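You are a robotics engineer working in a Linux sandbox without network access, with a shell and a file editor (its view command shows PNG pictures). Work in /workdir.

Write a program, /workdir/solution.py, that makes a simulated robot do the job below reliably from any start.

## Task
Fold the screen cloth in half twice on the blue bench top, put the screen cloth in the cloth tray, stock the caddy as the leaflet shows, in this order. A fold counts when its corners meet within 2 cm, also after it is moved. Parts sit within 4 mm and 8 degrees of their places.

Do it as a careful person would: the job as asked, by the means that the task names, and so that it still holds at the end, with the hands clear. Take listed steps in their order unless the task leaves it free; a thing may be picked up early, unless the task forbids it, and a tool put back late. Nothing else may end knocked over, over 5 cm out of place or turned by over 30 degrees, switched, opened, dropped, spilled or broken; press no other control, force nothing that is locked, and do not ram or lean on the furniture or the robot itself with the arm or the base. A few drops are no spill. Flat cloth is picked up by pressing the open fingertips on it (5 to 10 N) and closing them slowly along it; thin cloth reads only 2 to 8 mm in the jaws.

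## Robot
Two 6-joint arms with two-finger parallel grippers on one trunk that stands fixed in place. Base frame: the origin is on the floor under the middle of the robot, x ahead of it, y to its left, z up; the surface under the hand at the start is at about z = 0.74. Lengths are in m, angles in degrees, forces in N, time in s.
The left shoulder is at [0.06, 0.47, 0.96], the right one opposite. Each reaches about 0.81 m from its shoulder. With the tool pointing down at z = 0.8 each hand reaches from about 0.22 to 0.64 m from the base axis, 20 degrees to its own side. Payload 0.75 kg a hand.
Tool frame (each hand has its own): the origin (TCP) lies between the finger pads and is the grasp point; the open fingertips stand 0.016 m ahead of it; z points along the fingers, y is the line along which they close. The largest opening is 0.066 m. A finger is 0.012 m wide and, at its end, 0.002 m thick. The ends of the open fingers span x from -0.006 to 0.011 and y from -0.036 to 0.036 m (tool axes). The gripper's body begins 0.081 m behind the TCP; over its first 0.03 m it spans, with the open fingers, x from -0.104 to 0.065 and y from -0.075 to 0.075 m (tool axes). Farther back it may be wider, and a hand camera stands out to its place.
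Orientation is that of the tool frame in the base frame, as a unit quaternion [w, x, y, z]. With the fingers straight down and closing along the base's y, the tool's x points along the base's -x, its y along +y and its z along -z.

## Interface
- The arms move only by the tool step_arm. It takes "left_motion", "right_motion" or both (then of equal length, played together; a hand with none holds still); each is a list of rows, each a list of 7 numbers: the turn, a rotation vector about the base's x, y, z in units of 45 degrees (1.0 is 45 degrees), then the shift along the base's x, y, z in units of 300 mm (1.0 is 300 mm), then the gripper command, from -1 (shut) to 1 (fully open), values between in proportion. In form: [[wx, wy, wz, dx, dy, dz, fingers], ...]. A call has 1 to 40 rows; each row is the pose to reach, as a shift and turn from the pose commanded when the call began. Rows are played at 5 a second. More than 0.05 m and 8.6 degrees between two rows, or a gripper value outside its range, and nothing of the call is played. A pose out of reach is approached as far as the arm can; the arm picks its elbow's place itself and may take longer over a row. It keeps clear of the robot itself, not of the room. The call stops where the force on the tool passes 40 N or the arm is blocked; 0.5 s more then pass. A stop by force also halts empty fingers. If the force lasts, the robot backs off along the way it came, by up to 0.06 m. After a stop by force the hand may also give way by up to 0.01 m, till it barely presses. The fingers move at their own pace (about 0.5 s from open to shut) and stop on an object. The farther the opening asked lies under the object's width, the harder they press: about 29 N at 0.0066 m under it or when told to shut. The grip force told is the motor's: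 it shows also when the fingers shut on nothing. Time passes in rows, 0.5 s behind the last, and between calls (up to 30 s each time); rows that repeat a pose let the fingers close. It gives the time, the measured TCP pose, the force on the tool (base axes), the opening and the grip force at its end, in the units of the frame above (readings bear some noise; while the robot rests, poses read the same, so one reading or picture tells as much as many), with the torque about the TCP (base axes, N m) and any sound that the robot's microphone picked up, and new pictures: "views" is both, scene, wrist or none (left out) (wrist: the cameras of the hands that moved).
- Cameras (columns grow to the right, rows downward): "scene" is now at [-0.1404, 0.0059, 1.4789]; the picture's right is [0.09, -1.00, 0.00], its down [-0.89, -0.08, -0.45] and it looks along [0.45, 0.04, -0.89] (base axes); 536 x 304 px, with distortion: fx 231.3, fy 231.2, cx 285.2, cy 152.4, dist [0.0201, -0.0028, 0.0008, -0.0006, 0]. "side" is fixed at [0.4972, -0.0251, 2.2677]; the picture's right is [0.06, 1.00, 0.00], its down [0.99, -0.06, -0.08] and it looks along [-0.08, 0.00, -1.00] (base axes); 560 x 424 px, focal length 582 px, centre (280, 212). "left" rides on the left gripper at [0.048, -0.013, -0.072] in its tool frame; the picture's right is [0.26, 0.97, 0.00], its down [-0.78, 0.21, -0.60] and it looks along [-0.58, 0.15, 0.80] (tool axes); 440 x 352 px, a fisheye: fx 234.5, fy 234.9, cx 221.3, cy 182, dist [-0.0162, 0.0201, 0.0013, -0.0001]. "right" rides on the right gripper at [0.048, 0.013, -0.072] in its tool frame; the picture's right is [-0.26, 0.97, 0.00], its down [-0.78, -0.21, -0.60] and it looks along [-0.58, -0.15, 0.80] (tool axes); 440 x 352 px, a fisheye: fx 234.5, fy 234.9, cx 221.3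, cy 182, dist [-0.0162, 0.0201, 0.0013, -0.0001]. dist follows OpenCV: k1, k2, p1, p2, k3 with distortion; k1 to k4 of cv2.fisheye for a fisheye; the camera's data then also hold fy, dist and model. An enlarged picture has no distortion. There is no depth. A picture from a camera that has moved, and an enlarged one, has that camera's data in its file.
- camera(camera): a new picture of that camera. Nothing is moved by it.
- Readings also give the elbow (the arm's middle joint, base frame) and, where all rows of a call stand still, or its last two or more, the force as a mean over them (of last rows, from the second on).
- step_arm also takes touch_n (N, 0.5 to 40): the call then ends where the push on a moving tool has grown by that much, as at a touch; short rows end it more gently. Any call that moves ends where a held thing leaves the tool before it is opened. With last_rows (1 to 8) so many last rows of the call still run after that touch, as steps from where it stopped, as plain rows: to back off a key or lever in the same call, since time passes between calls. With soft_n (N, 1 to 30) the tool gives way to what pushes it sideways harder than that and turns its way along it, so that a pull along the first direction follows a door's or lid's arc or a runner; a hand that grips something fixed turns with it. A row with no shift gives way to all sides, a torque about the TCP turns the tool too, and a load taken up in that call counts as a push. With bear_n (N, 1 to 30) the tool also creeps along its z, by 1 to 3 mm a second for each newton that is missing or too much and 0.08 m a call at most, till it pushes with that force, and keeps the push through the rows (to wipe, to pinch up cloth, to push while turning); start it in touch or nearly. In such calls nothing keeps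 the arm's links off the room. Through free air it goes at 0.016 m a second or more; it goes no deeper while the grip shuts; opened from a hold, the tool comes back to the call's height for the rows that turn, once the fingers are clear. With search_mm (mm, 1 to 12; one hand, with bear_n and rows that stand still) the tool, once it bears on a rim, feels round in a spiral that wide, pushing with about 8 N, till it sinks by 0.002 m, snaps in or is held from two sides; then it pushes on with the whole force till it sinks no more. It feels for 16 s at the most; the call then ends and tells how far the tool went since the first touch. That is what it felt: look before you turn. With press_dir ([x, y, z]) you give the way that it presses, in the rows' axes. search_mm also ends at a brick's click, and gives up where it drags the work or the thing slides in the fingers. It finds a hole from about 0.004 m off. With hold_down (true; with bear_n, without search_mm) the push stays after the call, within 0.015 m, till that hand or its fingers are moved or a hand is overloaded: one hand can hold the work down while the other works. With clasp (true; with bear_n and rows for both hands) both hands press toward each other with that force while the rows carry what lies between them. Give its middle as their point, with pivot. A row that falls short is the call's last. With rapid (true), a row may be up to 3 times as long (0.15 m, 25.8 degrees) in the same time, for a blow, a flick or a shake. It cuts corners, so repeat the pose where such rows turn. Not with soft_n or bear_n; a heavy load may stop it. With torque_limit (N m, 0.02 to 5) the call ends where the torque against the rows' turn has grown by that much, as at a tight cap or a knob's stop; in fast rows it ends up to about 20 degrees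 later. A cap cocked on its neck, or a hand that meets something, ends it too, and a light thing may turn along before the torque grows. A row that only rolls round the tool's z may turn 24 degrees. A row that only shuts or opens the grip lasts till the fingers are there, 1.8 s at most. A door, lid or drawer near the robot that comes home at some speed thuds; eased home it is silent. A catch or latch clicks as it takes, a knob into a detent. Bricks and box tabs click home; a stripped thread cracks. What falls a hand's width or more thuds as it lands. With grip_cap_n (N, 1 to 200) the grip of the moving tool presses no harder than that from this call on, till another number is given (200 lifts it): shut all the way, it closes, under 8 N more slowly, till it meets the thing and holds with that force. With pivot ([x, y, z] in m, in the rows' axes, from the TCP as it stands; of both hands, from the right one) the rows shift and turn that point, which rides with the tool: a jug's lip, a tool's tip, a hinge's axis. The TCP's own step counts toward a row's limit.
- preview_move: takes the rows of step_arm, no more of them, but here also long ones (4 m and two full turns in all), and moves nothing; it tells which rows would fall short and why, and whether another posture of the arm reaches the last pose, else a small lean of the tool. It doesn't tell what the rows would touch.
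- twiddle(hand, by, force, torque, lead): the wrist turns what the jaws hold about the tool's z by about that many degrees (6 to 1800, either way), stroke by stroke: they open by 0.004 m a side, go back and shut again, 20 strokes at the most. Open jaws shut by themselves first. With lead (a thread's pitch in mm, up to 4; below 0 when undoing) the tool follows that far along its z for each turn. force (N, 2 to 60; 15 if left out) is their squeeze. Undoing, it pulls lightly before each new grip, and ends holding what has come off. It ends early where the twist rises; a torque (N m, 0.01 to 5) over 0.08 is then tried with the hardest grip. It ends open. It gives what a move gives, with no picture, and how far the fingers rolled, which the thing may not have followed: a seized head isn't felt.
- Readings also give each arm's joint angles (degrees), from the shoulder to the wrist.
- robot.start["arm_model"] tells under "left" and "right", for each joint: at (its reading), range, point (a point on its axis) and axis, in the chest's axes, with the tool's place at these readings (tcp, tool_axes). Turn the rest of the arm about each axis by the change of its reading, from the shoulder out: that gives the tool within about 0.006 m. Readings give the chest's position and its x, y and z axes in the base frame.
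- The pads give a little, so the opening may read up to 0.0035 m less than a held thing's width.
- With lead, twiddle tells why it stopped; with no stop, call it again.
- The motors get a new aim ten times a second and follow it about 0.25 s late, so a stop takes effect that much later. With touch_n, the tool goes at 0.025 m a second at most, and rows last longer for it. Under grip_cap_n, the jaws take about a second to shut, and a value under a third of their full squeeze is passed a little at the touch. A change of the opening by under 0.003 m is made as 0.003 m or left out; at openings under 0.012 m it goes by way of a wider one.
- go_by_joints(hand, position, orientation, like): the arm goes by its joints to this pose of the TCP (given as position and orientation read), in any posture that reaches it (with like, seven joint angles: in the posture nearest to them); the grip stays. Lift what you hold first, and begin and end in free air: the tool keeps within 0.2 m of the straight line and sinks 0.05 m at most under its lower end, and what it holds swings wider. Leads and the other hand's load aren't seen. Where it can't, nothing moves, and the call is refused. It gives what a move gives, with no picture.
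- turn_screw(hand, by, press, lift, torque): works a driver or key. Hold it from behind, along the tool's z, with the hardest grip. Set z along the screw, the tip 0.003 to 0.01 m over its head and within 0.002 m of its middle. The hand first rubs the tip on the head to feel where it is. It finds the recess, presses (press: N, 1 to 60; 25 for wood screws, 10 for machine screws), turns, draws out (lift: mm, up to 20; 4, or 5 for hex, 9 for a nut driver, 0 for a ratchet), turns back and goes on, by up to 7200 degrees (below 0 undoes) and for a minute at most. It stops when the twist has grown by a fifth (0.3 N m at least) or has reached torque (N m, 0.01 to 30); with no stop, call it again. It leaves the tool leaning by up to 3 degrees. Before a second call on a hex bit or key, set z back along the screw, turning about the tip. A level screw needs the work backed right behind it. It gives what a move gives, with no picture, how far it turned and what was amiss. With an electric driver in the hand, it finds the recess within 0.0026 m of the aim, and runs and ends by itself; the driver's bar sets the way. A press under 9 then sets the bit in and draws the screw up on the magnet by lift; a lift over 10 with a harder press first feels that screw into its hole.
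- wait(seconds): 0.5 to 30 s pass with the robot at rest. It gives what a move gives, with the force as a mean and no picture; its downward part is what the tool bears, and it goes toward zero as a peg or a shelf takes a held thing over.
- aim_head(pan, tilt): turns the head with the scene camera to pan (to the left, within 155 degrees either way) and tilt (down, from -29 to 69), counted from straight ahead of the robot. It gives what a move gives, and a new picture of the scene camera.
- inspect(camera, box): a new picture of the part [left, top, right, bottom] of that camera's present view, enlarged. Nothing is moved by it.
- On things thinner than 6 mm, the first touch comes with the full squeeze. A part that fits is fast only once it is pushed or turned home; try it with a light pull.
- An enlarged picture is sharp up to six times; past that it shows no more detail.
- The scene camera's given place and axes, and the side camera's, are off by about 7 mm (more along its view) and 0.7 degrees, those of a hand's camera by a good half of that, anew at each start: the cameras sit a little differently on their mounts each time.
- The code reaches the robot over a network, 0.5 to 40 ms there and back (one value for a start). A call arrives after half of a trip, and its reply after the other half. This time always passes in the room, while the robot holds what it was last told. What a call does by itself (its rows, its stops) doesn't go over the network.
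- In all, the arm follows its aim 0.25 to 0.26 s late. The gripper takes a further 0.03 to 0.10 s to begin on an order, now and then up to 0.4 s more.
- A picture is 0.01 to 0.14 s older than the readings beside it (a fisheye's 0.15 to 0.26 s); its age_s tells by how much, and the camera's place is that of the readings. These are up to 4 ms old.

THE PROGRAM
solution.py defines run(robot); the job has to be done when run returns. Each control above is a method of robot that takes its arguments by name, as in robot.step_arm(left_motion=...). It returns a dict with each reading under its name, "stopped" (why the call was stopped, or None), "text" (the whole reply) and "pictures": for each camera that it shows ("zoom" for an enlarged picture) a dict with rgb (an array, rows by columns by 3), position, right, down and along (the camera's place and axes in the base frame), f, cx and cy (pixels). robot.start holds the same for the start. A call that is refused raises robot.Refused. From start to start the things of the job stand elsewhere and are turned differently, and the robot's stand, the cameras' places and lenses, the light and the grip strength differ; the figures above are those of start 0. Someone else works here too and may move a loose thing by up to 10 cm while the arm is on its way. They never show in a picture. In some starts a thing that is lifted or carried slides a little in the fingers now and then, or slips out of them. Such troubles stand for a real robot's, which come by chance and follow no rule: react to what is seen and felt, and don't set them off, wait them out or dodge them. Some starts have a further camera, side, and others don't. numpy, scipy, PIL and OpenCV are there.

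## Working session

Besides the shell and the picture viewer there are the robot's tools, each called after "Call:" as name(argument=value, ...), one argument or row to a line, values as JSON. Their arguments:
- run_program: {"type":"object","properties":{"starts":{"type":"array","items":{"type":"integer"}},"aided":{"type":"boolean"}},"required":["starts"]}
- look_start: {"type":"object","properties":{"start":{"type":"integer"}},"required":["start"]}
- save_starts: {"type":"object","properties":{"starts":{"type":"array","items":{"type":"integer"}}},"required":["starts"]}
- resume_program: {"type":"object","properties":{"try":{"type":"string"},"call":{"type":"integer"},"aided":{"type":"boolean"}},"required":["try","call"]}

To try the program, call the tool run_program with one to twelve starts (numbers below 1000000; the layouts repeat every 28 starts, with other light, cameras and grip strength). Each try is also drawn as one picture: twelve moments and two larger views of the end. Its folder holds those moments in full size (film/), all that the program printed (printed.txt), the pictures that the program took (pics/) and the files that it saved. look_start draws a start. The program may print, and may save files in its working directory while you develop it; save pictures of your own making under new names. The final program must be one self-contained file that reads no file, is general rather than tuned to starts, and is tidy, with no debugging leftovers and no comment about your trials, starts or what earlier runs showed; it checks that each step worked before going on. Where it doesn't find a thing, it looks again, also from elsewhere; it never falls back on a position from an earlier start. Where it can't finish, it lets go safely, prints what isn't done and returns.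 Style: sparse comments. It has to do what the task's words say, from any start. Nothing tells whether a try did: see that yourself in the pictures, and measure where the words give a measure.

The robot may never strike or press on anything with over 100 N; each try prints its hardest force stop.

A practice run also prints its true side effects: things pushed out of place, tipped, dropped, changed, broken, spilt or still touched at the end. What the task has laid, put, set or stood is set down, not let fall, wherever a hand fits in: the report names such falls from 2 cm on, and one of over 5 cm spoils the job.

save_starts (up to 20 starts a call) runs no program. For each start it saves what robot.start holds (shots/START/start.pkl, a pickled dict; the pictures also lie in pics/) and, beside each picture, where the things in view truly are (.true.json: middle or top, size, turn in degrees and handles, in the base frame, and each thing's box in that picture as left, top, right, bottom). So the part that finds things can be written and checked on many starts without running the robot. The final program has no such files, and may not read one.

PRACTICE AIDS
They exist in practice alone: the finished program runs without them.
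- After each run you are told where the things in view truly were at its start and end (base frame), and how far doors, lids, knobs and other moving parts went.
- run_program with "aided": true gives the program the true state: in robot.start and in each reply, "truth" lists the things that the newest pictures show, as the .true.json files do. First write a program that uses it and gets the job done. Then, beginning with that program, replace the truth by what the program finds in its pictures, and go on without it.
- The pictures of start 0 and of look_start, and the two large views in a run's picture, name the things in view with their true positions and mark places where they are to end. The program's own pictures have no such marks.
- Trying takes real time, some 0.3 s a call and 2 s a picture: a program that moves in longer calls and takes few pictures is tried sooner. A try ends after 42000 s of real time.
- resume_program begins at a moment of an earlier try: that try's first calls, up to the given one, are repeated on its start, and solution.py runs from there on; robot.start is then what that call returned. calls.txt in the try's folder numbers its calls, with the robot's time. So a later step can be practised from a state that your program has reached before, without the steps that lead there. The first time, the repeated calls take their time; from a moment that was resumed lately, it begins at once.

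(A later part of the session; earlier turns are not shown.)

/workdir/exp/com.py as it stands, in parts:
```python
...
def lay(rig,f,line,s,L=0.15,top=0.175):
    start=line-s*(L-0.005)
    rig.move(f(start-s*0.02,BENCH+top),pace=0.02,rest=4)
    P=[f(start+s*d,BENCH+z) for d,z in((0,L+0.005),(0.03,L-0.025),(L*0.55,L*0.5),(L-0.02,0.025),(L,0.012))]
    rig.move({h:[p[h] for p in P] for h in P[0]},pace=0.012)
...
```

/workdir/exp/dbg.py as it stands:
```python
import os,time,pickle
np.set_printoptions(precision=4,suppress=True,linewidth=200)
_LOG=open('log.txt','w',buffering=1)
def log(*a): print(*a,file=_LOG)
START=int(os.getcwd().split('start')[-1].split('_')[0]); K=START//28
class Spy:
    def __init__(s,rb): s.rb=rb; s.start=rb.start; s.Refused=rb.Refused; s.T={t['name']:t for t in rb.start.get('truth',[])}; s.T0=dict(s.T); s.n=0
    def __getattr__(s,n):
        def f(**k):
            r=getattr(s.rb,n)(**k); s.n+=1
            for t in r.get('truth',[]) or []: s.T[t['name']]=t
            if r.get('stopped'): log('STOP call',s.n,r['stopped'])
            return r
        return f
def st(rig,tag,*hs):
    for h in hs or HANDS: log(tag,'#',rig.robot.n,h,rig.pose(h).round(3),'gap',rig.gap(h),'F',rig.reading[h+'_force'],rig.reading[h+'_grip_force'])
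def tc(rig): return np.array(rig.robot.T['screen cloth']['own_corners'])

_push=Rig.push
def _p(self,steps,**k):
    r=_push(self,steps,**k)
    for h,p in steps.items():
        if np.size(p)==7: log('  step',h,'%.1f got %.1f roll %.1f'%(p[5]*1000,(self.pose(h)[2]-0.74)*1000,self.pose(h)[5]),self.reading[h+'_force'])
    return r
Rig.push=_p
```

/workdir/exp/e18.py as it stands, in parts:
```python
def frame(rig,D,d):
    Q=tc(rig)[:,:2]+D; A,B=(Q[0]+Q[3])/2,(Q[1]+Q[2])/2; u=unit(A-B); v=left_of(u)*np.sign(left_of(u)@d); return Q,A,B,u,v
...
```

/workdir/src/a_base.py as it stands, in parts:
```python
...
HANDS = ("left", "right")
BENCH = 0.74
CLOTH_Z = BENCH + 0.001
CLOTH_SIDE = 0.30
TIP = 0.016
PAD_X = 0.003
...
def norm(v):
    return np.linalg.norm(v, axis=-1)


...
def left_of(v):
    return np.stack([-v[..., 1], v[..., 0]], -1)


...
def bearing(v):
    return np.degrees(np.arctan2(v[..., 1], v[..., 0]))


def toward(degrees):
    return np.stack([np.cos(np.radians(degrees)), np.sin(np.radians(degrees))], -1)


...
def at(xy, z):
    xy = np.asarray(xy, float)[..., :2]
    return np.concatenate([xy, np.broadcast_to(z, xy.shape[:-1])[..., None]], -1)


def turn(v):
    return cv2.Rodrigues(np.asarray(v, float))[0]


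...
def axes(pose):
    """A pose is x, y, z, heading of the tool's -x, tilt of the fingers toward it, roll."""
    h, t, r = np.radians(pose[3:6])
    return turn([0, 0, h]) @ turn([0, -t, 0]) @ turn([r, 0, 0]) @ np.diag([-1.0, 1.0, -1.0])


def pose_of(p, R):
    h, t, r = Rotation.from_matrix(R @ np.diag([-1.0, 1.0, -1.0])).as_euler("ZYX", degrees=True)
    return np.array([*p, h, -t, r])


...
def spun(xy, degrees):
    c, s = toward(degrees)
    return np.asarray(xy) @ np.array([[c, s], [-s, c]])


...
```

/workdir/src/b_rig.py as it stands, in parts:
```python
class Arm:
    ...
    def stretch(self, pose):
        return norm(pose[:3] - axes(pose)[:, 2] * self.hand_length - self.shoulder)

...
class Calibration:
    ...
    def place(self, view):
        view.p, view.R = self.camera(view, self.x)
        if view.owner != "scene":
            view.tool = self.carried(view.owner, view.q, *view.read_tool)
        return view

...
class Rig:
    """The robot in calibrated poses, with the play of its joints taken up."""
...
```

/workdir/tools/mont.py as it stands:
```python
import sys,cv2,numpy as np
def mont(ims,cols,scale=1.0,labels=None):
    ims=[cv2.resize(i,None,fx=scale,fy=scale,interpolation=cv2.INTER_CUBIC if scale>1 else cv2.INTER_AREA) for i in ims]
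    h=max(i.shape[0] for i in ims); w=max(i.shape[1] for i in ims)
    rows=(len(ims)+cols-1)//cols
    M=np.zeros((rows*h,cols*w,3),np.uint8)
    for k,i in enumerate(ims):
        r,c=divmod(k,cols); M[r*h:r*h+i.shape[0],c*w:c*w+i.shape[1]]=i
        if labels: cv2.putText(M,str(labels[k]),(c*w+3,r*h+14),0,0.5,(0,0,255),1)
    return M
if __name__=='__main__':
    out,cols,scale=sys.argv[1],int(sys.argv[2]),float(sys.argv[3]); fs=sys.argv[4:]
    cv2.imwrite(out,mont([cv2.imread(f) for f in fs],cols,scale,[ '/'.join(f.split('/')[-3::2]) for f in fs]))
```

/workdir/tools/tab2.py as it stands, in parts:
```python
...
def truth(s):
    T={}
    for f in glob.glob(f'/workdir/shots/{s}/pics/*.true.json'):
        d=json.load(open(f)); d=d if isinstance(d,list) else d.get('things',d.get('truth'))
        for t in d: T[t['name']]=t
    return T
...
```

```bash
cd /workdir; cat exp/com2.py; cat exp/e18.py
```

```text
def release(rig,h,pose,s1,z0,lean,mode,base):
    sl=np.sin(np.radians(lean)); cl=np.cos(np.radians(lean))
    if mode=='std':
        rig.move({h:[pose(s1+0.006,base+z0+0.008,lean)]},{h:0.03},pace=0.003,grip_cap_n=200)
        rig.move({h:[pose(s1+0.03,base+0.04,lean),pose(s1+0.06,base+0.09,lean)]},pace=0.008)
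    if mode=='front':
        rig.move({h:[pose(s1-0.014*cl,base+z0+0.014*sl,lean)]},{h:0.03},pace=0.02,grip_cap_n=200)
        rig.move({h:[pose(s1+0.05,base+z0+0.014*sl,lean),pose(s1+0.07,base+0.09,lean)]},pace=0.008)
    if mode=='fwd':
        rig.move({h:[pose(s1+0.015,base+z0+0.015*sl,lean)]},{h:0.03},pace=0.02,grip_cap_n=200)
        rig.move({h:[pose(s1+0.06,base+z0+0.015*sl,lean),pose(s1+0.07,base+0.09,lean)]},pace=0.008)
    if mode=='drop':
        rig.grip({h:0.066},rest=3,grip_cap_n=200)
        rig.move({h:[pose(s1+0.04,base+z0+0.01,lean),pose(s1+0.06,base+0.12,lean)]},pace=0.012)
    if mode=='pin':
        rig.press({h:pose(s1,base+0.004,lean)},0.003); z=rig.pose(h)[2]-pose(s1,0,lean)[2]
        rig.move({h:[pose(s1+0.015,z+0.012*sl,lean)]},{h:0.03},pace=0.02,grip_cap_n=200)
        rig.move({h:[pose(s1+0.03,z+0.02,lean),pose(s1+0.06,z+0.03,lean),pose(s1+0.07,base+0.09,lean)]},pace=0.008)
    if mode=='iron':
        rig.move({h:[pose(s1+0.015,base+z0+0.015*sl,lean)]},{h:0.03},pace=0.02,grip_cap_n=200)
        rig.move({h:[pose(s1+0.02,base+0.007,0),pose(s1+0.075,base+0.007,0),pose(s1+0.08,base+0.09,0)]},pace=0.008)
    if mode=='up':
        rig.grip({h:0.03},rows=4,rest=2,grip_cap_n=200); rig.move({h:raised(rig.pose(h),0.1)},pace=0.015)
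def fold2(rig,D,d,gap=0.064,inset=0.07,lean=25,pre=0.010,peak=0.105,z0=0.018,mode='std',roll=2.0,far=0.002):
    h='left'; Q=tc(rig)[:,:2]+D; A,B=(Q[0]+Q[3])/2,(Q[1]+Q[2])/2; u=unit(A-B); v=left_of(u)*np.sign(left_of(u)@d)
    end=B+v*inset+u*min((Q[1]-B)@u,(Q[2]-B)@u); hd=bearing(-v); tilt=20
    U=lambda tag:log(tag,((tc(rig)[:,:2]+D-end)@u*1000).round(),((tc(rig)[:,:2]+D-end)@v*1000).round())
    pose=lambda s,z,ln:tip_pose(end+u*s,z,hd,tilt,lean_to(u,ln)); U('u0'); r0=rel(rig,u,v)
    edge_pinch(rig,h,pose(gap/2-0.006,CLOTH_Z+0.003,-roll),-u,gap,pre=pre); wshot(rig,'b',h); U('u1')
    s0=(rig.pose(h)[:2]-end)@u; mid=0.15
    rig.move({h:[pose(s0+0.01,BENCH+0.035,0),pose(s0+0.045,BENCH+0.075,lean*0.2),pose(mid,BENCH+peak,lean*0.5)]},pace=0.015); g=rig.gap(h); shot(rig,'d',end+u*0.2,0.13,0.76); U('u2')
    Q=tc(rig)[:,:2]+D; s1=((Q[0]+Q[3])/2-end)@u-s0+far
    rig.move({h:[pose(s1-0.05,BENCH+0.075,lean*0.8),pose(s1-0.015,BENCH+0.017+z0,lean),pose(s1,BENCH+z0,lean)]},pace=0.012); st(rig,'end',h); shot(rig,'e',end+u*0.22,0.11); U('u3')
    release(rig,h,pose,s1,z0,lean,mode,BENCH)
    rig.move({h:rig.pose(h)+[0,0.1,0.15,0,0,0]})
    shot(rig,'g',end+u*0.22,0.11); U('u4'); print('fold2',g,rel(rig,u,v)); return u,v
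def carry(rig,D,u,v,top=0.075,pre=0.010,lean=0,mode='up',z0=0.016,roll=4,inset=0.07,gap=0.064):
    h='left'; Q=tc(rig)[:,:2]+D; O=Q.mean(0); tray=np.array(rig.robot.T['cloth tray inside']['top'][:2])+D; FL=0.745
    g2=np.array([0,1.]); ins=gap-0.006; g=u; E=O+v*inset+u*max((Q-O)@u); off=-90
    a0,a1=bearing(g),bearing(g2)
    edge_pinch(rig,h,tip_pose(E+g*(0.006-gap/2),CLOTH_Z+0.003,a0+off,0,lean_to(g,roll)),g,gap,4,pre=pre)
    start=E-g*ins; goal=tray+g2*(0.08-ins)+np.array([0.075-inset,0]); wshot(rig,'h',h); P=lambda xy,z,a,ln=0:tip_pose(xy,z,a+off,0,lean_to(toward(a),ln))
    rig.move({h:[P(start+g*0.01,BENCH+0.04,a0),P(start+(goal-start)*0.2,BENCH+top,a0+(a1-a0)*0.4),P(goal-g2*0.1,BENCH+top,a1,lean)]},pace=0.012); gp=rig.gap(h); shot(rig,'i',goal-g2*0.12,0.13,0.78)
    rig.move({h:[P(goal-g2*0.03,FL+0.04,a1,lean),P(goal,FL+z0,a1,lean)]},pace=0.012)
    release(rig,h,lambda s,z,ln:P(goal+g2*s,z,a1,ln),0,z0,lean,mode,FL)
    rig.move({h:[PARK[h]+[0,0.1,0,0,0,0]]})
    shot(rig,'j',tray,0.13); u2,v2=(spun(w,a1-a0) for w in(u,v)); print('tray',gp,rel(rig,u2,v2))
def frame(rig,D,d):
    Q=tc(rig)[:,:2]+D; A,B=(Q[0]+Q[3])/2,(Q[1]+Q[2])/2; u=unit(A-B); v=left_of(u)*np.sign(left_of(u)@d); return Q,A,B,u,v
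def offs(rig,u,v):
    T=tc(rig); return 'c3-c0 (%.0f %.0f) c2-c1 (%.0f %.0f) len %.0f %.0f'%tuple(1000*np.r_[(T[3]-T[0])[:2]@u,(T[3]-T[0])[:2]@v,(T[2]-T[1])[:2]@u,(T[2]-T[1])[:2]@v,(T[0]-T[1])[:2]@u,(T[3]-T[2])[:2]@u])
def skew(rig,D,d,kind,by,force,inset):
    h='left'; Q,A,B,u,v=frame(rig,D,d); T0=tc(rig); P=lambda s,ln:tip_pose(A+v*inset+u*s,CLOTH_Z+0.002,bearing(-v),5,lean_to(u,ln))
    if kind=='drag':
        touch(rig,{h:P(-0.03,0)},0.004,force); p0=rig.pose(h); rig.push({h:[[0,0,0,*at(u*(by+0.005)*k,0),0.004] for k in(.25,.5,.75,1,1)]})
    else:
        touch(rig,{h:P(-0.004,2.5)},0.06,force); p0=rig.pose(h); sweep(rig,h,-u,0.06,1,0.5,4,0.003,0.06-by,200)
    mv=(rig.pose(h)-p0)[:2]@u; rig.move({h:raised(rig.pose(h),0.03)},pace=0.012); rig.move({h:rig.pose(h)+[0,0.05,0.12,0,0,0]}); shot(rig,'k',(A+B)/2+v*0.07,0.17)
    print(kind,by,force,inset,'mv %.0f base %.0f'%(mv*1000,(tc(rig)-T0)[0,:2]@u*1000),offs(rig,u,v))
def trial(rig,D,d,n,roll,ramp,tilt,force,off,pre,inset,hard):
    h='left'; gap=0.064; Q,A,B,u,v=frame(rig,D,d); end=B+v*inset+u*min((Q[1]-B)@u,(Q[2]-B)@u); before=offs(rig,u,v); T0=tc(rig)
    pose=lambda s,z,ln:tip_pose(end+u*s,z,bearing(-v),tilt,lean_to(u,ln))
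    sh=edge_pinch(rig,h,pose(gap/2-off,CLOTH_Z+0.001,-roll),-u,gap,ramp,pre,force); g0=rig.gap(h)
    rig.push({h:[[0,0,0,0,0,z,0] for z in(0.004,0.008,0.012,0.012,0.012)]},grip_cap_n=200 if hard else 20); g1=rig.gap(h); wshot(rig,'b%d'%n,h)
    s0=(rig.pose(h)[:2]-end)@u
    rig.move({h:[pose(s0+0.01,BENCH+0.035,0),pose(s0+0.04,BENCH+0.08,0)]},pace=0.015); g2=rig.gap(h); shot(rig,'d%d'%n,end+u*0.06,0.12,0.76); M=(tc(rig)-T0)*1000
    log('R',dict(n=n,roll=roll,ramp=ramp,tilt=tilt,force=force,off=off,pre=pre,inset=inset,hard=hard,sh=round(sh),g=[g0,g1,g2],c1=[round(M[1,:2]@u),round(M[1,2])],c2=[round(M[2,:2]@u),round(M[2,2])],c0=round(M[0,:2]@u),c3=round(M[3,:2]@u),before=before))
    back=max(0,M[0,:2]@u/1000)
    rig.move({h:[pose(s0+0.01,BENCH+0.035,0),pose(0.055-back,BENCH+0.012,0)]},pace=0.015)
    rig.move({h:pose(0.055-back-0.032,BENCH+0.012,0)},{h:gap},pace=0.01,grip_cap_n=200)
    rig.move({h:[pose(-0.02,BENCH+0.012,0),pose(-0.02,BENCH+0.07,0),pose(0.05,BENCH+0.13,0)]},pace=0.02); shot(rig,'e%d'%n,(A+B)/2+v*0.07,0.17)
def run(robot):
    rig=Rig(Spy(robot)); rng=np.random.default_rng(START); ch=lambda *a:a[rng.integers(len(a))]
    scene,C=prepare(rig); D=(C-tc(rig)[:,:2]).mean(0); c=np.array([0.39,0.02])
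    d=fold1r(rig,C,c,-40,-1); Q,A,B,u,v=frame(rig,D,d); print(offs(rig,u,v))
    skew(rig,D,d,['drag','anchor'][K%2],0.012,[3,7][K//2%2],[0.025,0.04,0.06][K//4%3])
    for n in range(4):
        trial(rig,D,d,n,ch(2,3.5),ch(2,5),ch(8,20),ch(4,9),ch(0.005,0.010),ch(0.004,0.010),ch(0.055,0.075),ch(0,1))
```

View /workdir/v/layouts.png

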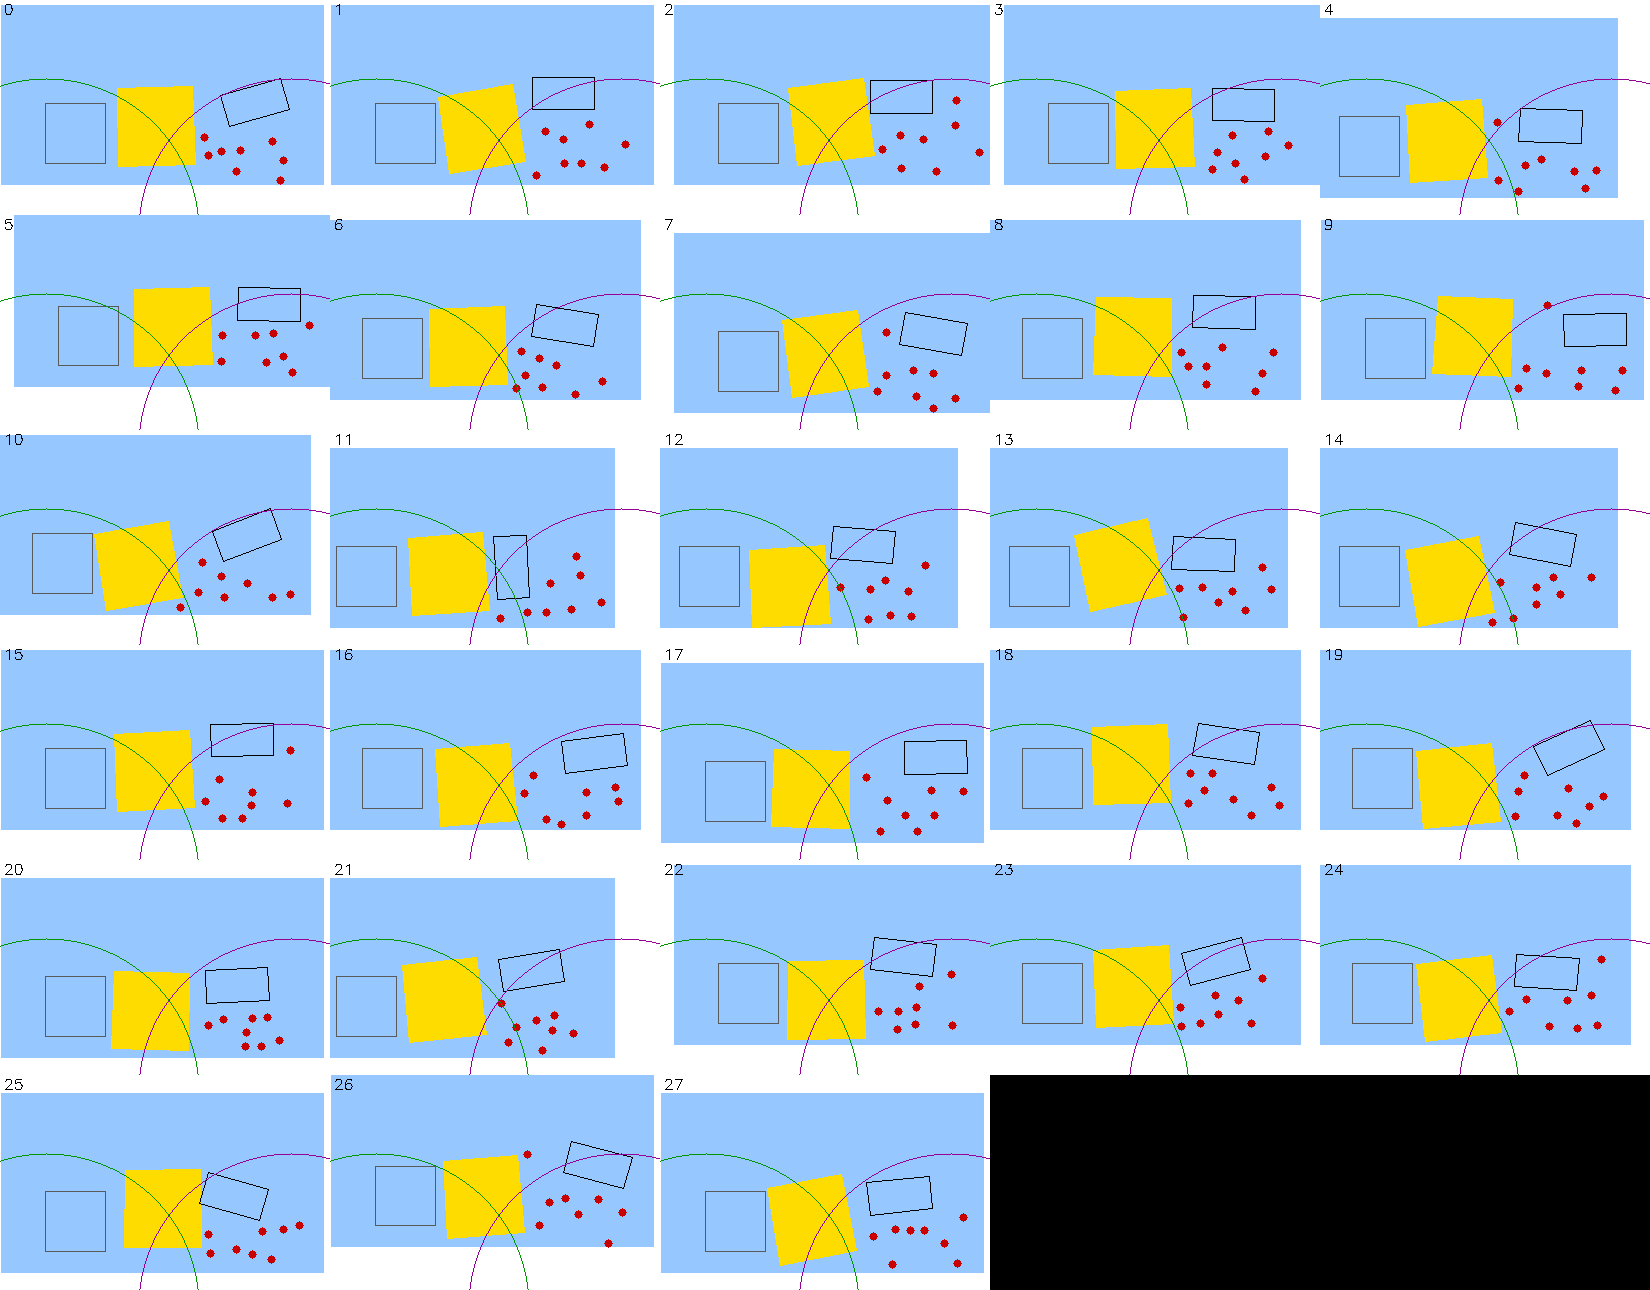

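```bash
cd /workdir; ls runs | tail -15; python tools/mont.py v/m.png 3 0.8 runs/023_start78/s_c.png runs/023_start78/s_k.png runs/023_start78/s_b0.png runs/023_start78/s_d0.png runs/023_start78/s_e0.png start0/pics/000_scene.png 2>&1 | tail -2; cat tools/tab2.py; cat tools/mk.sh; cat start0/pics/000_scene.true.json 2>/dev/null | head -c 1500; ls shots/0 shots/0/pics
```

```text
022_start22
022_start50
022_start78
023_start106
023_start134
023_start162
023_start190
023_start218
023_start22
023_start246
023_start274
023_start302
023_start330
023_start50
023_start78
import json,glob,numpy as np
np.set_printoptions(precision=2,suppress=True,linewidth=200)
def truth(s):
    T={}
    for f in glob.glob(f'/workdir/shots/{s}/pics/*.true.json'):
        d=json.load(open(f)); d=d if isinstance(d,list) else d.get('things',d.get('truth'))
        for t in d: T[t['name']]=t
    return T
if __name__=='__main__':
  for s in range(28):
    T=truth(s); C=np.array(T['screen cloth']['own_corners'])[:,:2]; c=C.mean(0)
    L=(C[0]+C[3])/2; R=(C[1]+C[2])/2; e=(R-L)/np.linalg.norm(R-L); L=L+e*.016; R=R-e*.016
    P=[(np.linalg.norm(np.array(t['centre'][:2])-R),n) for n,t in T.items() if n.split()[-1] in('bottle','spray','tube','blower','brush','torch','tub')]
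    b=T['blue bench top']; bc=b.get('centre',b.get('top')); g=lambda n:(lambda t:t.get('centre',t.get('top',[0,0])))(T.get(n,{})); tr=g('cloth tray inside'); ca=g('cleaning caddy')
    ymax=max(t['centre'][1] for n,t in T.items() if n.split()[-1] in('bottle','spray','tube','blower','brush','torch','tub'))
    print(s,'c',c,'yaw %3.0f'%(np.degrees(np.arctan2(e[1],e[0]))+90),'reach L %.2f R %.2f'%(np.linalg.norm(L-[.06,.47]),np.linalg.norm(R-[.06,-.47])),'part %.3f'%min(P)[0],'ymax %.2f'%ymax,'edge %.2f'%(bc[0]-.345),'tray',np.array(tr[:2]),'caddy',np.array(ca[:2]))
#!/bin/sh
cd /workdir; cat src/[abc]*_*.py exp/dbg.py "$@" > solution.py; python3 tools/lint.py
shots/0:
pics
start.pkl

shots/0/pics:
000_left.json
000_left.png
000_left.true.json
000_right.json
000_right.png
000_right.true.json
000_scene.json
000_scene.png
000_scene.true.json
000_side.json
000_side.png
000_side.true.json
```

View /workdir/v/m.png

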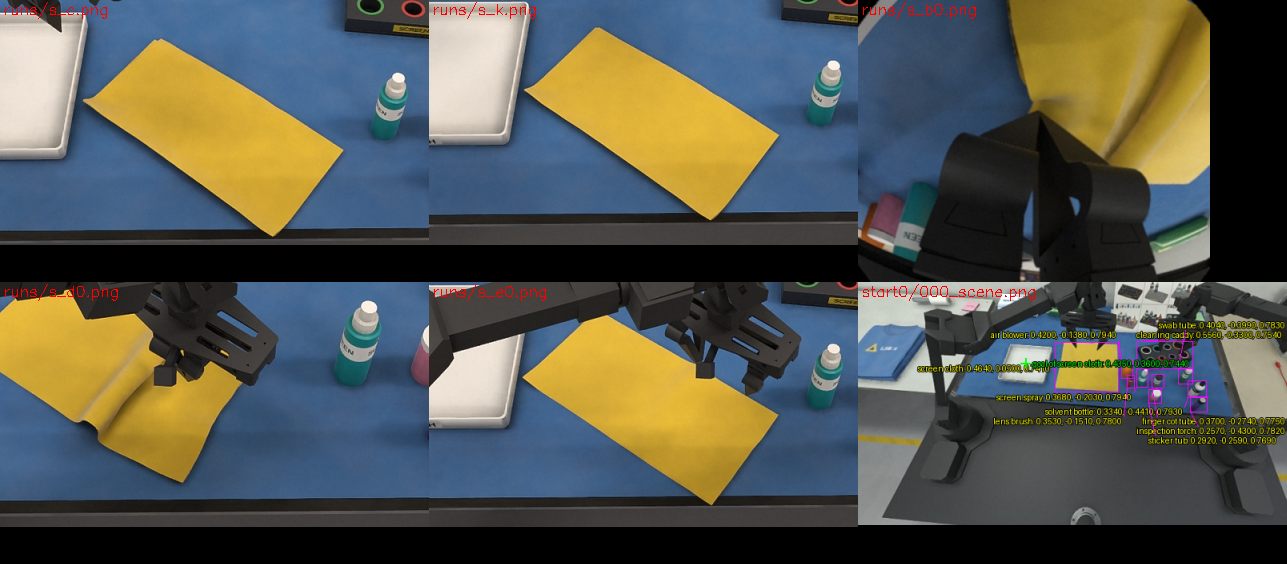

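```bash
cd /workdir; python - <<'E'
import sys; sys.path.insert(0,'tools')
from tab2 import truth
T=truth(22)
for n,t in T.items(): print(n,{k:v for k,v in t.items() if k not in('name','box')})
E
```

```text
screen cloth {'centre': [0.412, 0.011, 0.741], 'corners': [[0.562, -0.132, 0.742], [0.558, 0.157, 0.741], [0.261, 0.159, 0.741], [0.263, -0.139, 0.741]], 'top_z': 0.75, 'own_corners': [[0.261, 0.159, 0.741], [0.263, -0.139, 0.741], [0.562, -0.132, 0.742], [0.558, 0.157, 0.741]], 'lies_open': 0.99}
blue bench top {'top': [0.585, -0.025, 0.74], 'size': [1.24, 0.69], 'yaw': -90.0}
cloth tray inside {'top': [0.435, 0.31, 0.744], 'size': [0.212, 0.212], 'yaw': -90.0}
cleaning caddy {'centre': [0.577, -0.285, 0.754], 'size': [0.24, 0.125, 0.028], 'yaw': -97.0, 'tilt': 0, 'foot_top_z': [0.74, 0.768]}
solvent bottle {'centre': [0.511, -0.472, 0.793], 'size': [0.038, 0.038, 0.106], 'yaw': 170.0, 'tilt': 0, 'foot_top_z': [0.74, 0.846]}
screen spray {'centre': [0.366, -0.189, 0.794], 'size': [0.032, 0.032, 0.108], 'yaw': -3.0, 'tilt': 0, 'foot_top_z': [0.74, 0.848]}
finger cot tube {'centre': [0.316, -0.332, 0.775], 'size': [0.03, 0.03, 0.07], 'yaw': 171.0, 'tilt': 0, 'foot_top_z': [0.74, 0.81]}
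air blower {'centre': [0.382, -0.337, 0.794], 'size': [0.044, 0.044, 0.108], 'yaw': 148.0, 'tilt': 0, 'foot_top_z': [0.74, 0.848]}
swab tube {'centre': [0.463, -0.348, 0.783], 'size': [0.027, 0.027, 0.086], 'yaw': 85.0, 'tilt': 0, 'foot_top_z': [0.74, 0.826]}
lens brush {'centre': [0.312, -0.475, 0.78], 'size': [0.021, 0.021, 0.08], 'yaw': 7.0, 'tilt': 0, 'foot_top_z': [0.74, 0.82]}
inspection torch {'centre': [0.297, -0.263, 0.782], 'size': [0.028, 0.028, 0.084], 'yaw': -175.0, 'tilt': 0, 'foot_top_z': [0.74, 0.824]}
sticker tub {'centre': [0.367, -0.267, 0.769], 'size': [0.036, 0.036, 0.058], 'yaw': 161.0, 'tilt': 0, 'foot_top_z': [0.74, 0.798]}
cloth tray {'centre': [0.435, 0.31, 0.752], 'size': [0.22, 0.22, 0.025], 'yaw': -90.0, 'tilt': 0, 'foot_top_z': [0.74, 0.765]}
```

```bash
cd /workdir; cat > src/c_room.py <<'E'
def block(low, high, step=0.016):
    sides = [np.linspace(a, b, int(np.ceil((b - a) / step)) + 1) for a, b in zip(low, high)]
    return np.stack(np.meshgrid(*sides), -1).reshape(-1, 3)


FINGER = np.array([[TIP, 0.006, 0.002], [-0.007, 0.013, 0.012], [-0.027, 0.020, 0.022], [-0.037, 0.024, 0.026],
                   [-0.050, 0.030, 0.028], [-0.075, 0.022, 0.028]])
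BODY = {hand: np.vstack([block([-0.022, -0.077, -0.074], [0.022, 0.077, -0.074]),
                         block([-0.037, -0.077, -0.094], [0.033, 0.077, -0.094]),
                         block([0.041, y - 0.014, -0.097], [0.069, y + 0.014, -0.069], 0.028),
                         block([-0.115, -0.022, -0.14], [-0.06, 0.022, -0.097], 0.028),
                         *[at(0.037 * toward(np.arange(0, 360, 45)), z) for z in (-0.12, -0.15, -0.18)]])
        for hand, y in zip(HANDS, (-0.016, 0.016))}


def hand_points(hand, gap):
    """Points on the hand's outside, in its tool frame."""
    levels = np.arange(TIP, -0.076, -0.0113)
    wide, thick = (np.interp(-levels, -FINGER[:, 0], FINGER[:, k]) for k in (1, 2))
    fingers = [np.c_[PAD_X + x * wide, side * (gap / 2 + y * thick), levels]
               for side in (-1, 1) for x, y in ((-1, 0.2), (-1, 1), (0, 1), (1, 1), (1, 0.2))]
    return np.vstack([*fingers, BODY[hand]])


class Solid:
    """An upright box with rounded corners; without sides it is a cylinder."""

    def __init__(self, centre, top, sides=(0, 0), radius=0.0, angle=0.0):
        self.centre, self.top, self.angle = np.array(centre[:2], float), top, angle
        self.half, self.radius = np.array(sides) / 2, radius

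    def distance(self, points):
        out = np.abs(spun(points[..., :2] - self.centre, -self.angle)) - self.half
        beside = norm(np.maximum(out, 0)) + np.minimum(out.max(-1), 0) - self.radius
        above = points[..., 2] - self.top
        return np.hypot(np.maximum(beside, 0), np.maximum(above, 0)) + np.minimum(np.maximum(beside, above), 0)


TRUNK = Solid((0, 0), 0.84, (0.36, 1.4))


def clearance(points, solids):
    return min([0.1] + [solid.distance(points).min() for solid in solids])


def swept(hand, poses, gap):
    points = hand_points(hand, gap)
    return np.vstack([points @ axes(pose).T + pose[:3] for pose in poses])


E
cat > exp/d_cloth.py <<'E'
HALF = CLOTH_SIDE / 2
EASY_REACH = 0.578


def fingers_at(arm, xy, z, heading, lean=0.0, tilt=0.0):
    """The pose with the fingertips at a point, tilted no more than the reach asks; lean tips the wrist leftward."""
    for tilt in np.arange(tilt, 41, 2.5):
        R = turn(at(toward(heading) * -np.radians(lean), 0)) @ axes([0, 0, 0, heading, tilt, 0])
        pose = pose_of(at(xy, z + 0.005 * np.sin(np.radians(tilt))) - R @ [PAD_X, 0, TIP], R)
        if arm.stretch(pose) < EASY_REACH:
            break
    return pose


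class Frame:
    """Plane axes of the folded cloth: u along the strip toward the tray, v toward its closed edge."""

    def __init__(self, origin, angle):
        self.origin, self.angle = np.array(origin[:2], float), angle
        self.u = toward(angle)
        self.v = left_of(self.u)

    def xy(self, s, t=0.0):
        return self.origin + np.multiply.outer(s, self.u) + np.multiply.outer(t, self.v)

    def local(self, xy):
        return spun(np.asarray(xy)[..., :2] - self.origin, -self.angle)


def hanging(rig, middle, z, angle, span=CLOTH_SIDE - 0.036):
    """Both hands at the ends of the cloth's middle line."""
    return {hand: fingers_at(rig.arms[hand], middle + toward(angle) * side * span / 2, z, angle + 90 + 90 * side)
            for hand, side in zip(HANDS, (1, -1))}


LAYING = np.array([[-0.090, 0.175], [-0.070, 0.155], [-0.040, 0.125], [0.0125, 0.075], [0.060, 0.025], [0.075, 0.012]])


def left_at(rig, frame, s, t, z, lean=0.0):
    return fingers_at(rig.arms["left"], frame.xy(s, t), z, frame.angle - 90, lean, 5.0)


def strip_merit(rig, frame, solids, edge):
    """The least clearance of cloth and hands for the folds at this place, less a toll for long reaches."""
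    outline = frame.xy(*block([-HALF, -0.08, 0], [HALF, 0.075, 0], 0.02)[:, :2].T)
    room = [clearance(at(outline, CLOTH_Z), solids), outline[:, 0].min() - edge]
    if min(room) < 0:
        return min(room) - 1
    lays = [hanging(rig, frame.xy(0, t), BENCH + z, frame.angle) for t, z in LAYING[[0, 3, 5]]]
    steps = [("left", 0.064, [left_at(rig, frame, s, t, BENCH + z, lean) for s, t, z, lean in (
        (0.027 - HALF, 0, 0, -2), (HALF - 0.004, -0.04, 0, 2), (HALF - 0.026, 0, 0, 4))]),
        ("left", 0.03, [left_at(rig, frame, HALF - s, 0, BENCH + z, 25) for s, z in ((0.06, 0.018), (0.03, 0.04))])]
    steps += [(hand, 0.05, [lay[hand] for lay in lays]) for hand in HANDS]
    toll = 0
    for hand, gap, poses in steps:
        room.append(clearance(swept(hand, poses, gap), solids))
        toll += max(pose[4] for pose in poses) ** 2 * 6e-6 + max(0, max(map(rig.arms[hand].stretch, poses)) - 0.585)
    return min(*room, 0.03) - toll


def plan_strip(rig, near, solids, edge):
    def merit(place):
        return strip_merit(rig, Frame(place[:2], place[2]), solids, edge)
    places = block([0.32, near[1] - 0.09, 0], [0.5, near[1] + 0.09, 0], 0.03)
    best = max((place + [0, 0, angle] for place in places for angle in (20, 35, 50, 65, 80)), key=merit)
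    for step in (0.015, 0.008, 0.004):
        best = max((best + change * [step, step, 500 * step] for change in block([-1] * 3, [1] * 3, 1)), key=merit)
    return Frame(best[:2], best[2]), merit(best)


E
cat > tools/off.py <<'E'
import sys,pickle,glob,time; sys.path.insert(0,'/workdir/tools')
from tab2 import truth
def load(*extra):
    G={}
    for f in sorted(glob.glob('/workdir/src/[a-z]_*.py'))+list(extra): exec(compile(open(f).read(),f,'exec'),G)
    return G
class Rb:
    def __init__(s,n): s.start=pickle.load(open(f'/workdir/shots/{n}/start.pkl','rb'))
E
cat > exp/tru.py <<'E'
def true_solids(T,D=0):
    S=[Solid(np.array(t['centre'][:2])+D,t['foot_top_z'][1],radius=t['size'][0]/2) for n,t in T.items() if n.split()[-1] in('bottle','spray','tube','blower','brush','torch','tub')]
    for n in('cleaning caddy','cloth tray'): t=T[n]; S.append(Solid(np.array(t['centre'][:2])+D,t['foot_top_z'][1],t['size'][:2],0,t['yaw']))
    return S+[TRUNK], T['blue bench top']['top'][0]-0.345
E
cat > /tmp/t1.py <<'E'
import sys; sys.path.insert(0,'/workdir/tools')
from off import *
globals().update(load('/workdir/exp/d_cloth.py','/workdir/exp/tru.py')); np.set_printoptions(precision=3,suppress=True)
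for n in range(28):
    T=truth(n); rig=Rig(Rb(n)); S,edge=true_solids(T); C=np.array(T['screen cloth']['own_corners'])[:,:2]; t=time.time()
    f,m=plan_strip(rig,C.mean(0),S,edge)
    e=(C[0]+C[3]-C[1]-C[2]); P=hanging(rig,C.mean(0),CLOTH_Z,bearing(e))
    L=[hanging(rig,f.xy(0,t),BENCH+z,f.angle)['right'][4] for t,z in LAYING[[0,5]]]
    print(n,f.origin,'%.0f merit %.3f'%(f.angle,m),'tilt R %.0f %.0f'%tuple(L),'L %.0f %.0f'%(left_at(rig,f,-0.123,0,BENCH)[4],left_at(rig,f,0.09,0,BENCH+.018,25)[4]),'pinch tilt %.0f %.0f clear %.3f %.3f'%(P['left'][4],P['right'][4],*[clearance(swept(h,[P[h]],0.05),S) for h in HANDS]),'%.1fs'%(time.time()-t))
E
python /tmp/t1.py
```

```text
Traceback (most recent call last):
  File "/tmp/t1.py", line 5, in <module>
    T=truth(n); rig=Rig(Rb(n)); S,edge=true_solids(T); C=np.array(T['screen cloth']['own_corners'])[:,:2]; t=time.time()
                                       ~~~~~~~~~~~^^^
  File "/workdir/exp/tru.py", line 3, in true_solids
    for n in('cleaning caddy','cloth tray'): t=T[n]; S.append(Solid(np.array(t['centre'][:2])+D,t['foot_top_z'][1],t['size'][:2],0,t['yaw']))
                                               ~^^^
KeyError: 'cloth tray'
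```

```bash
cd /workdir; cat > exp/tru.py <<'E'
def true_solids(T,D=0):
    S=[Solid(np.array(t['centre'][:2])+D,t['foot_top_z'][1],radius=t['size'][0]/2) for n,t in T.items() if n.split()[-1] in('bottle','spray','tube','blower','brush','torch','tub')]
    t=T['cleaning caddy']; S.append(Solid(np.array(t['centre'][:2])+D,0.769,t['size'][:2],0,t['yaw']))
    b=np.array(T['blue bench top']['top'][:2]); t=T.get('cloth tray inside',{'top':b+[-.15,.335],'yaw':0})
    S.append(Solid(np.array(t['top'][:2])+D,0.765,(.22,.22),0,t['yaw']))
    return S+[TRUNK], b[0]-0.345
E
python /tmp/t1.py
```

```text
0 [0.388 0.065] 68 merit 0.010 tilt R -0 -0 L 7 5 pinch tilt -0 -0 clear 0.050 -0.004 1.6s
1 [0.388 0.064] 68 merit 0.010 tilt R -0 -0 L 7 5 pinch tilt -0 5 clear 0.030 0.030 2.0s
2 [ 0.388 -0.005] 74 merit 0.006 tilt R -0 -0 L 40 5 pinch tilt -0 -0 clear 0.054 0.009 2.1s
3 [0.377 0.018] 72 merit 0.000 tilt R -0 -0 L 25 5 pinch tilt -0 -0 clear 0.033 0.065 2.1s
4 [0.406 0.147] 65 merit 0.023 tilt R 12 -0 L 5 5 pinch tilt -0 15 clear 0.038 -0.006 2.1s
5 [0.407 0.011] 76 merit -0.007 tilt R -0 -0 L 40 5 pinch tilt 3 -0 clear 0.060 -0.009 1.3s
6 [0.387 0.104] 76 merit 0.011 tilt R 7 -0 L 5 5 pinch tilt -0 10 clear 0.032 -0.009 1.4s
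7 [0.377 0.018] 72 merit 0.000 tilt R -0 -0 L 25 5 pinch tilt -0 -0 clear 0.034 0.060 2.7s
8 [0.395 0.114] 66 merit 0.013 tilt R 5 -0 L 5 5 pinch tilt -0 13 clear 0.052 -0.009 1.7s
9 [0.398 0.064] 72 merit 0.006 tilt R -0 -0 L 12 5 pinch tilt -0 2 clear 0.041 0.057 1.9s
10 [0.413 0.104] 68 merit 0.019 tilt R 7 -0 L 5 5 pinch tilt -0 12 clear 0.029 0.009 2.0s
11 [0.413 0.204] 69 merit 0.016 tilt R 28 15 L 5 5 pinch tilt -0 22 clear 0.053 0.015 2.2s
12 [0.407 0.155] 59 merit 0.014 tilt R 10 5 L 5 5 pinch tilt -0 -0 clear 0.047 0.023 1.8s
13 [0.437 0.151] 70 merit 0.020 tilt R 22 2 L 5 5 pinch tilt -0 30 clear 0.045 0.015 2.3s
14 [0.407 0.156] 59 merit 0.013 tilt R 10 5 L 5 5 pinch tilt -0 8 clear 0.043 -0.010 2.2s
15 [0.377 0.069] 72 merit 0.004 tilt R -0 -0 L 7 5 pinch tilt -0 -0 clear 0.042 0.044 1.8s
16 [0.377 0.108] 74 merit 0.007 tilt R 5 -0 L 5 5 pinch tilt -0 -0 clear 0.058 -0.003 1.5s
17 [0.391 0.049] 72 merit 0.016 tilt R -0 -0 L 15 5 pinch tilt -0 -0 clear 0.033 0.035 2.4s
18 [0.399 0.108] 65 merit 0.016 tilt R 2 -0 L 5 5 pinch tilt -0 20 clear 0.043 0.000 2.1s
19 [0.407 0.105] 68 merit 0.017 tilt R 7 -0 L 5 5 pinch tilt -0 5 clear 0.029 0.025 1.9s
20 [0.392 0.067] 68 merit 0.009 tilt R -0 -0 L 7 5 pinch tilt -0 -0 clear 0.031 0.016 2.0s
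21 [0.422 0.196] 63 merit 0.018 tilt R 25 15 L 5 5 pinch tilt -0 35 clear 0.036 -0.012 2.4s
22 [0.387 0.   ] 74 merit 0.005 tilt R -0 -0 L 40 5 pinch tilt -0 -0 clear 0.041 0.001 2.0s
23 [0.395 0.111] 67 merit 0.015 tilt R 5 -0 L 5 5 pinch tilt -0 10 clear 0.049 0.005 1.7s
24 [0.399 0.109] 65 merit 0.015 tilt R 2 -0 L 5 5 pinch tilt -0 5 clear 0.033 0.013 1.5s
25 [0.391 0.061] 68 merit 0.012 tilt R -0 -0 L 7 5 pinch tilt -0 -0 clear 0.067 -0.003 1.9s
26 [0.407 0.052] 78 merit 0.006 tilt R 2 -0 L 23 5 pinch tilt -0 5 clear 0.040 0.035 1.4s
27 [0.391 0.052] 72 merit 0.015 tilt R -0 -0 L 15 5 pinch tilt -0 -0 clear 0.031 0.060 2.0s
```

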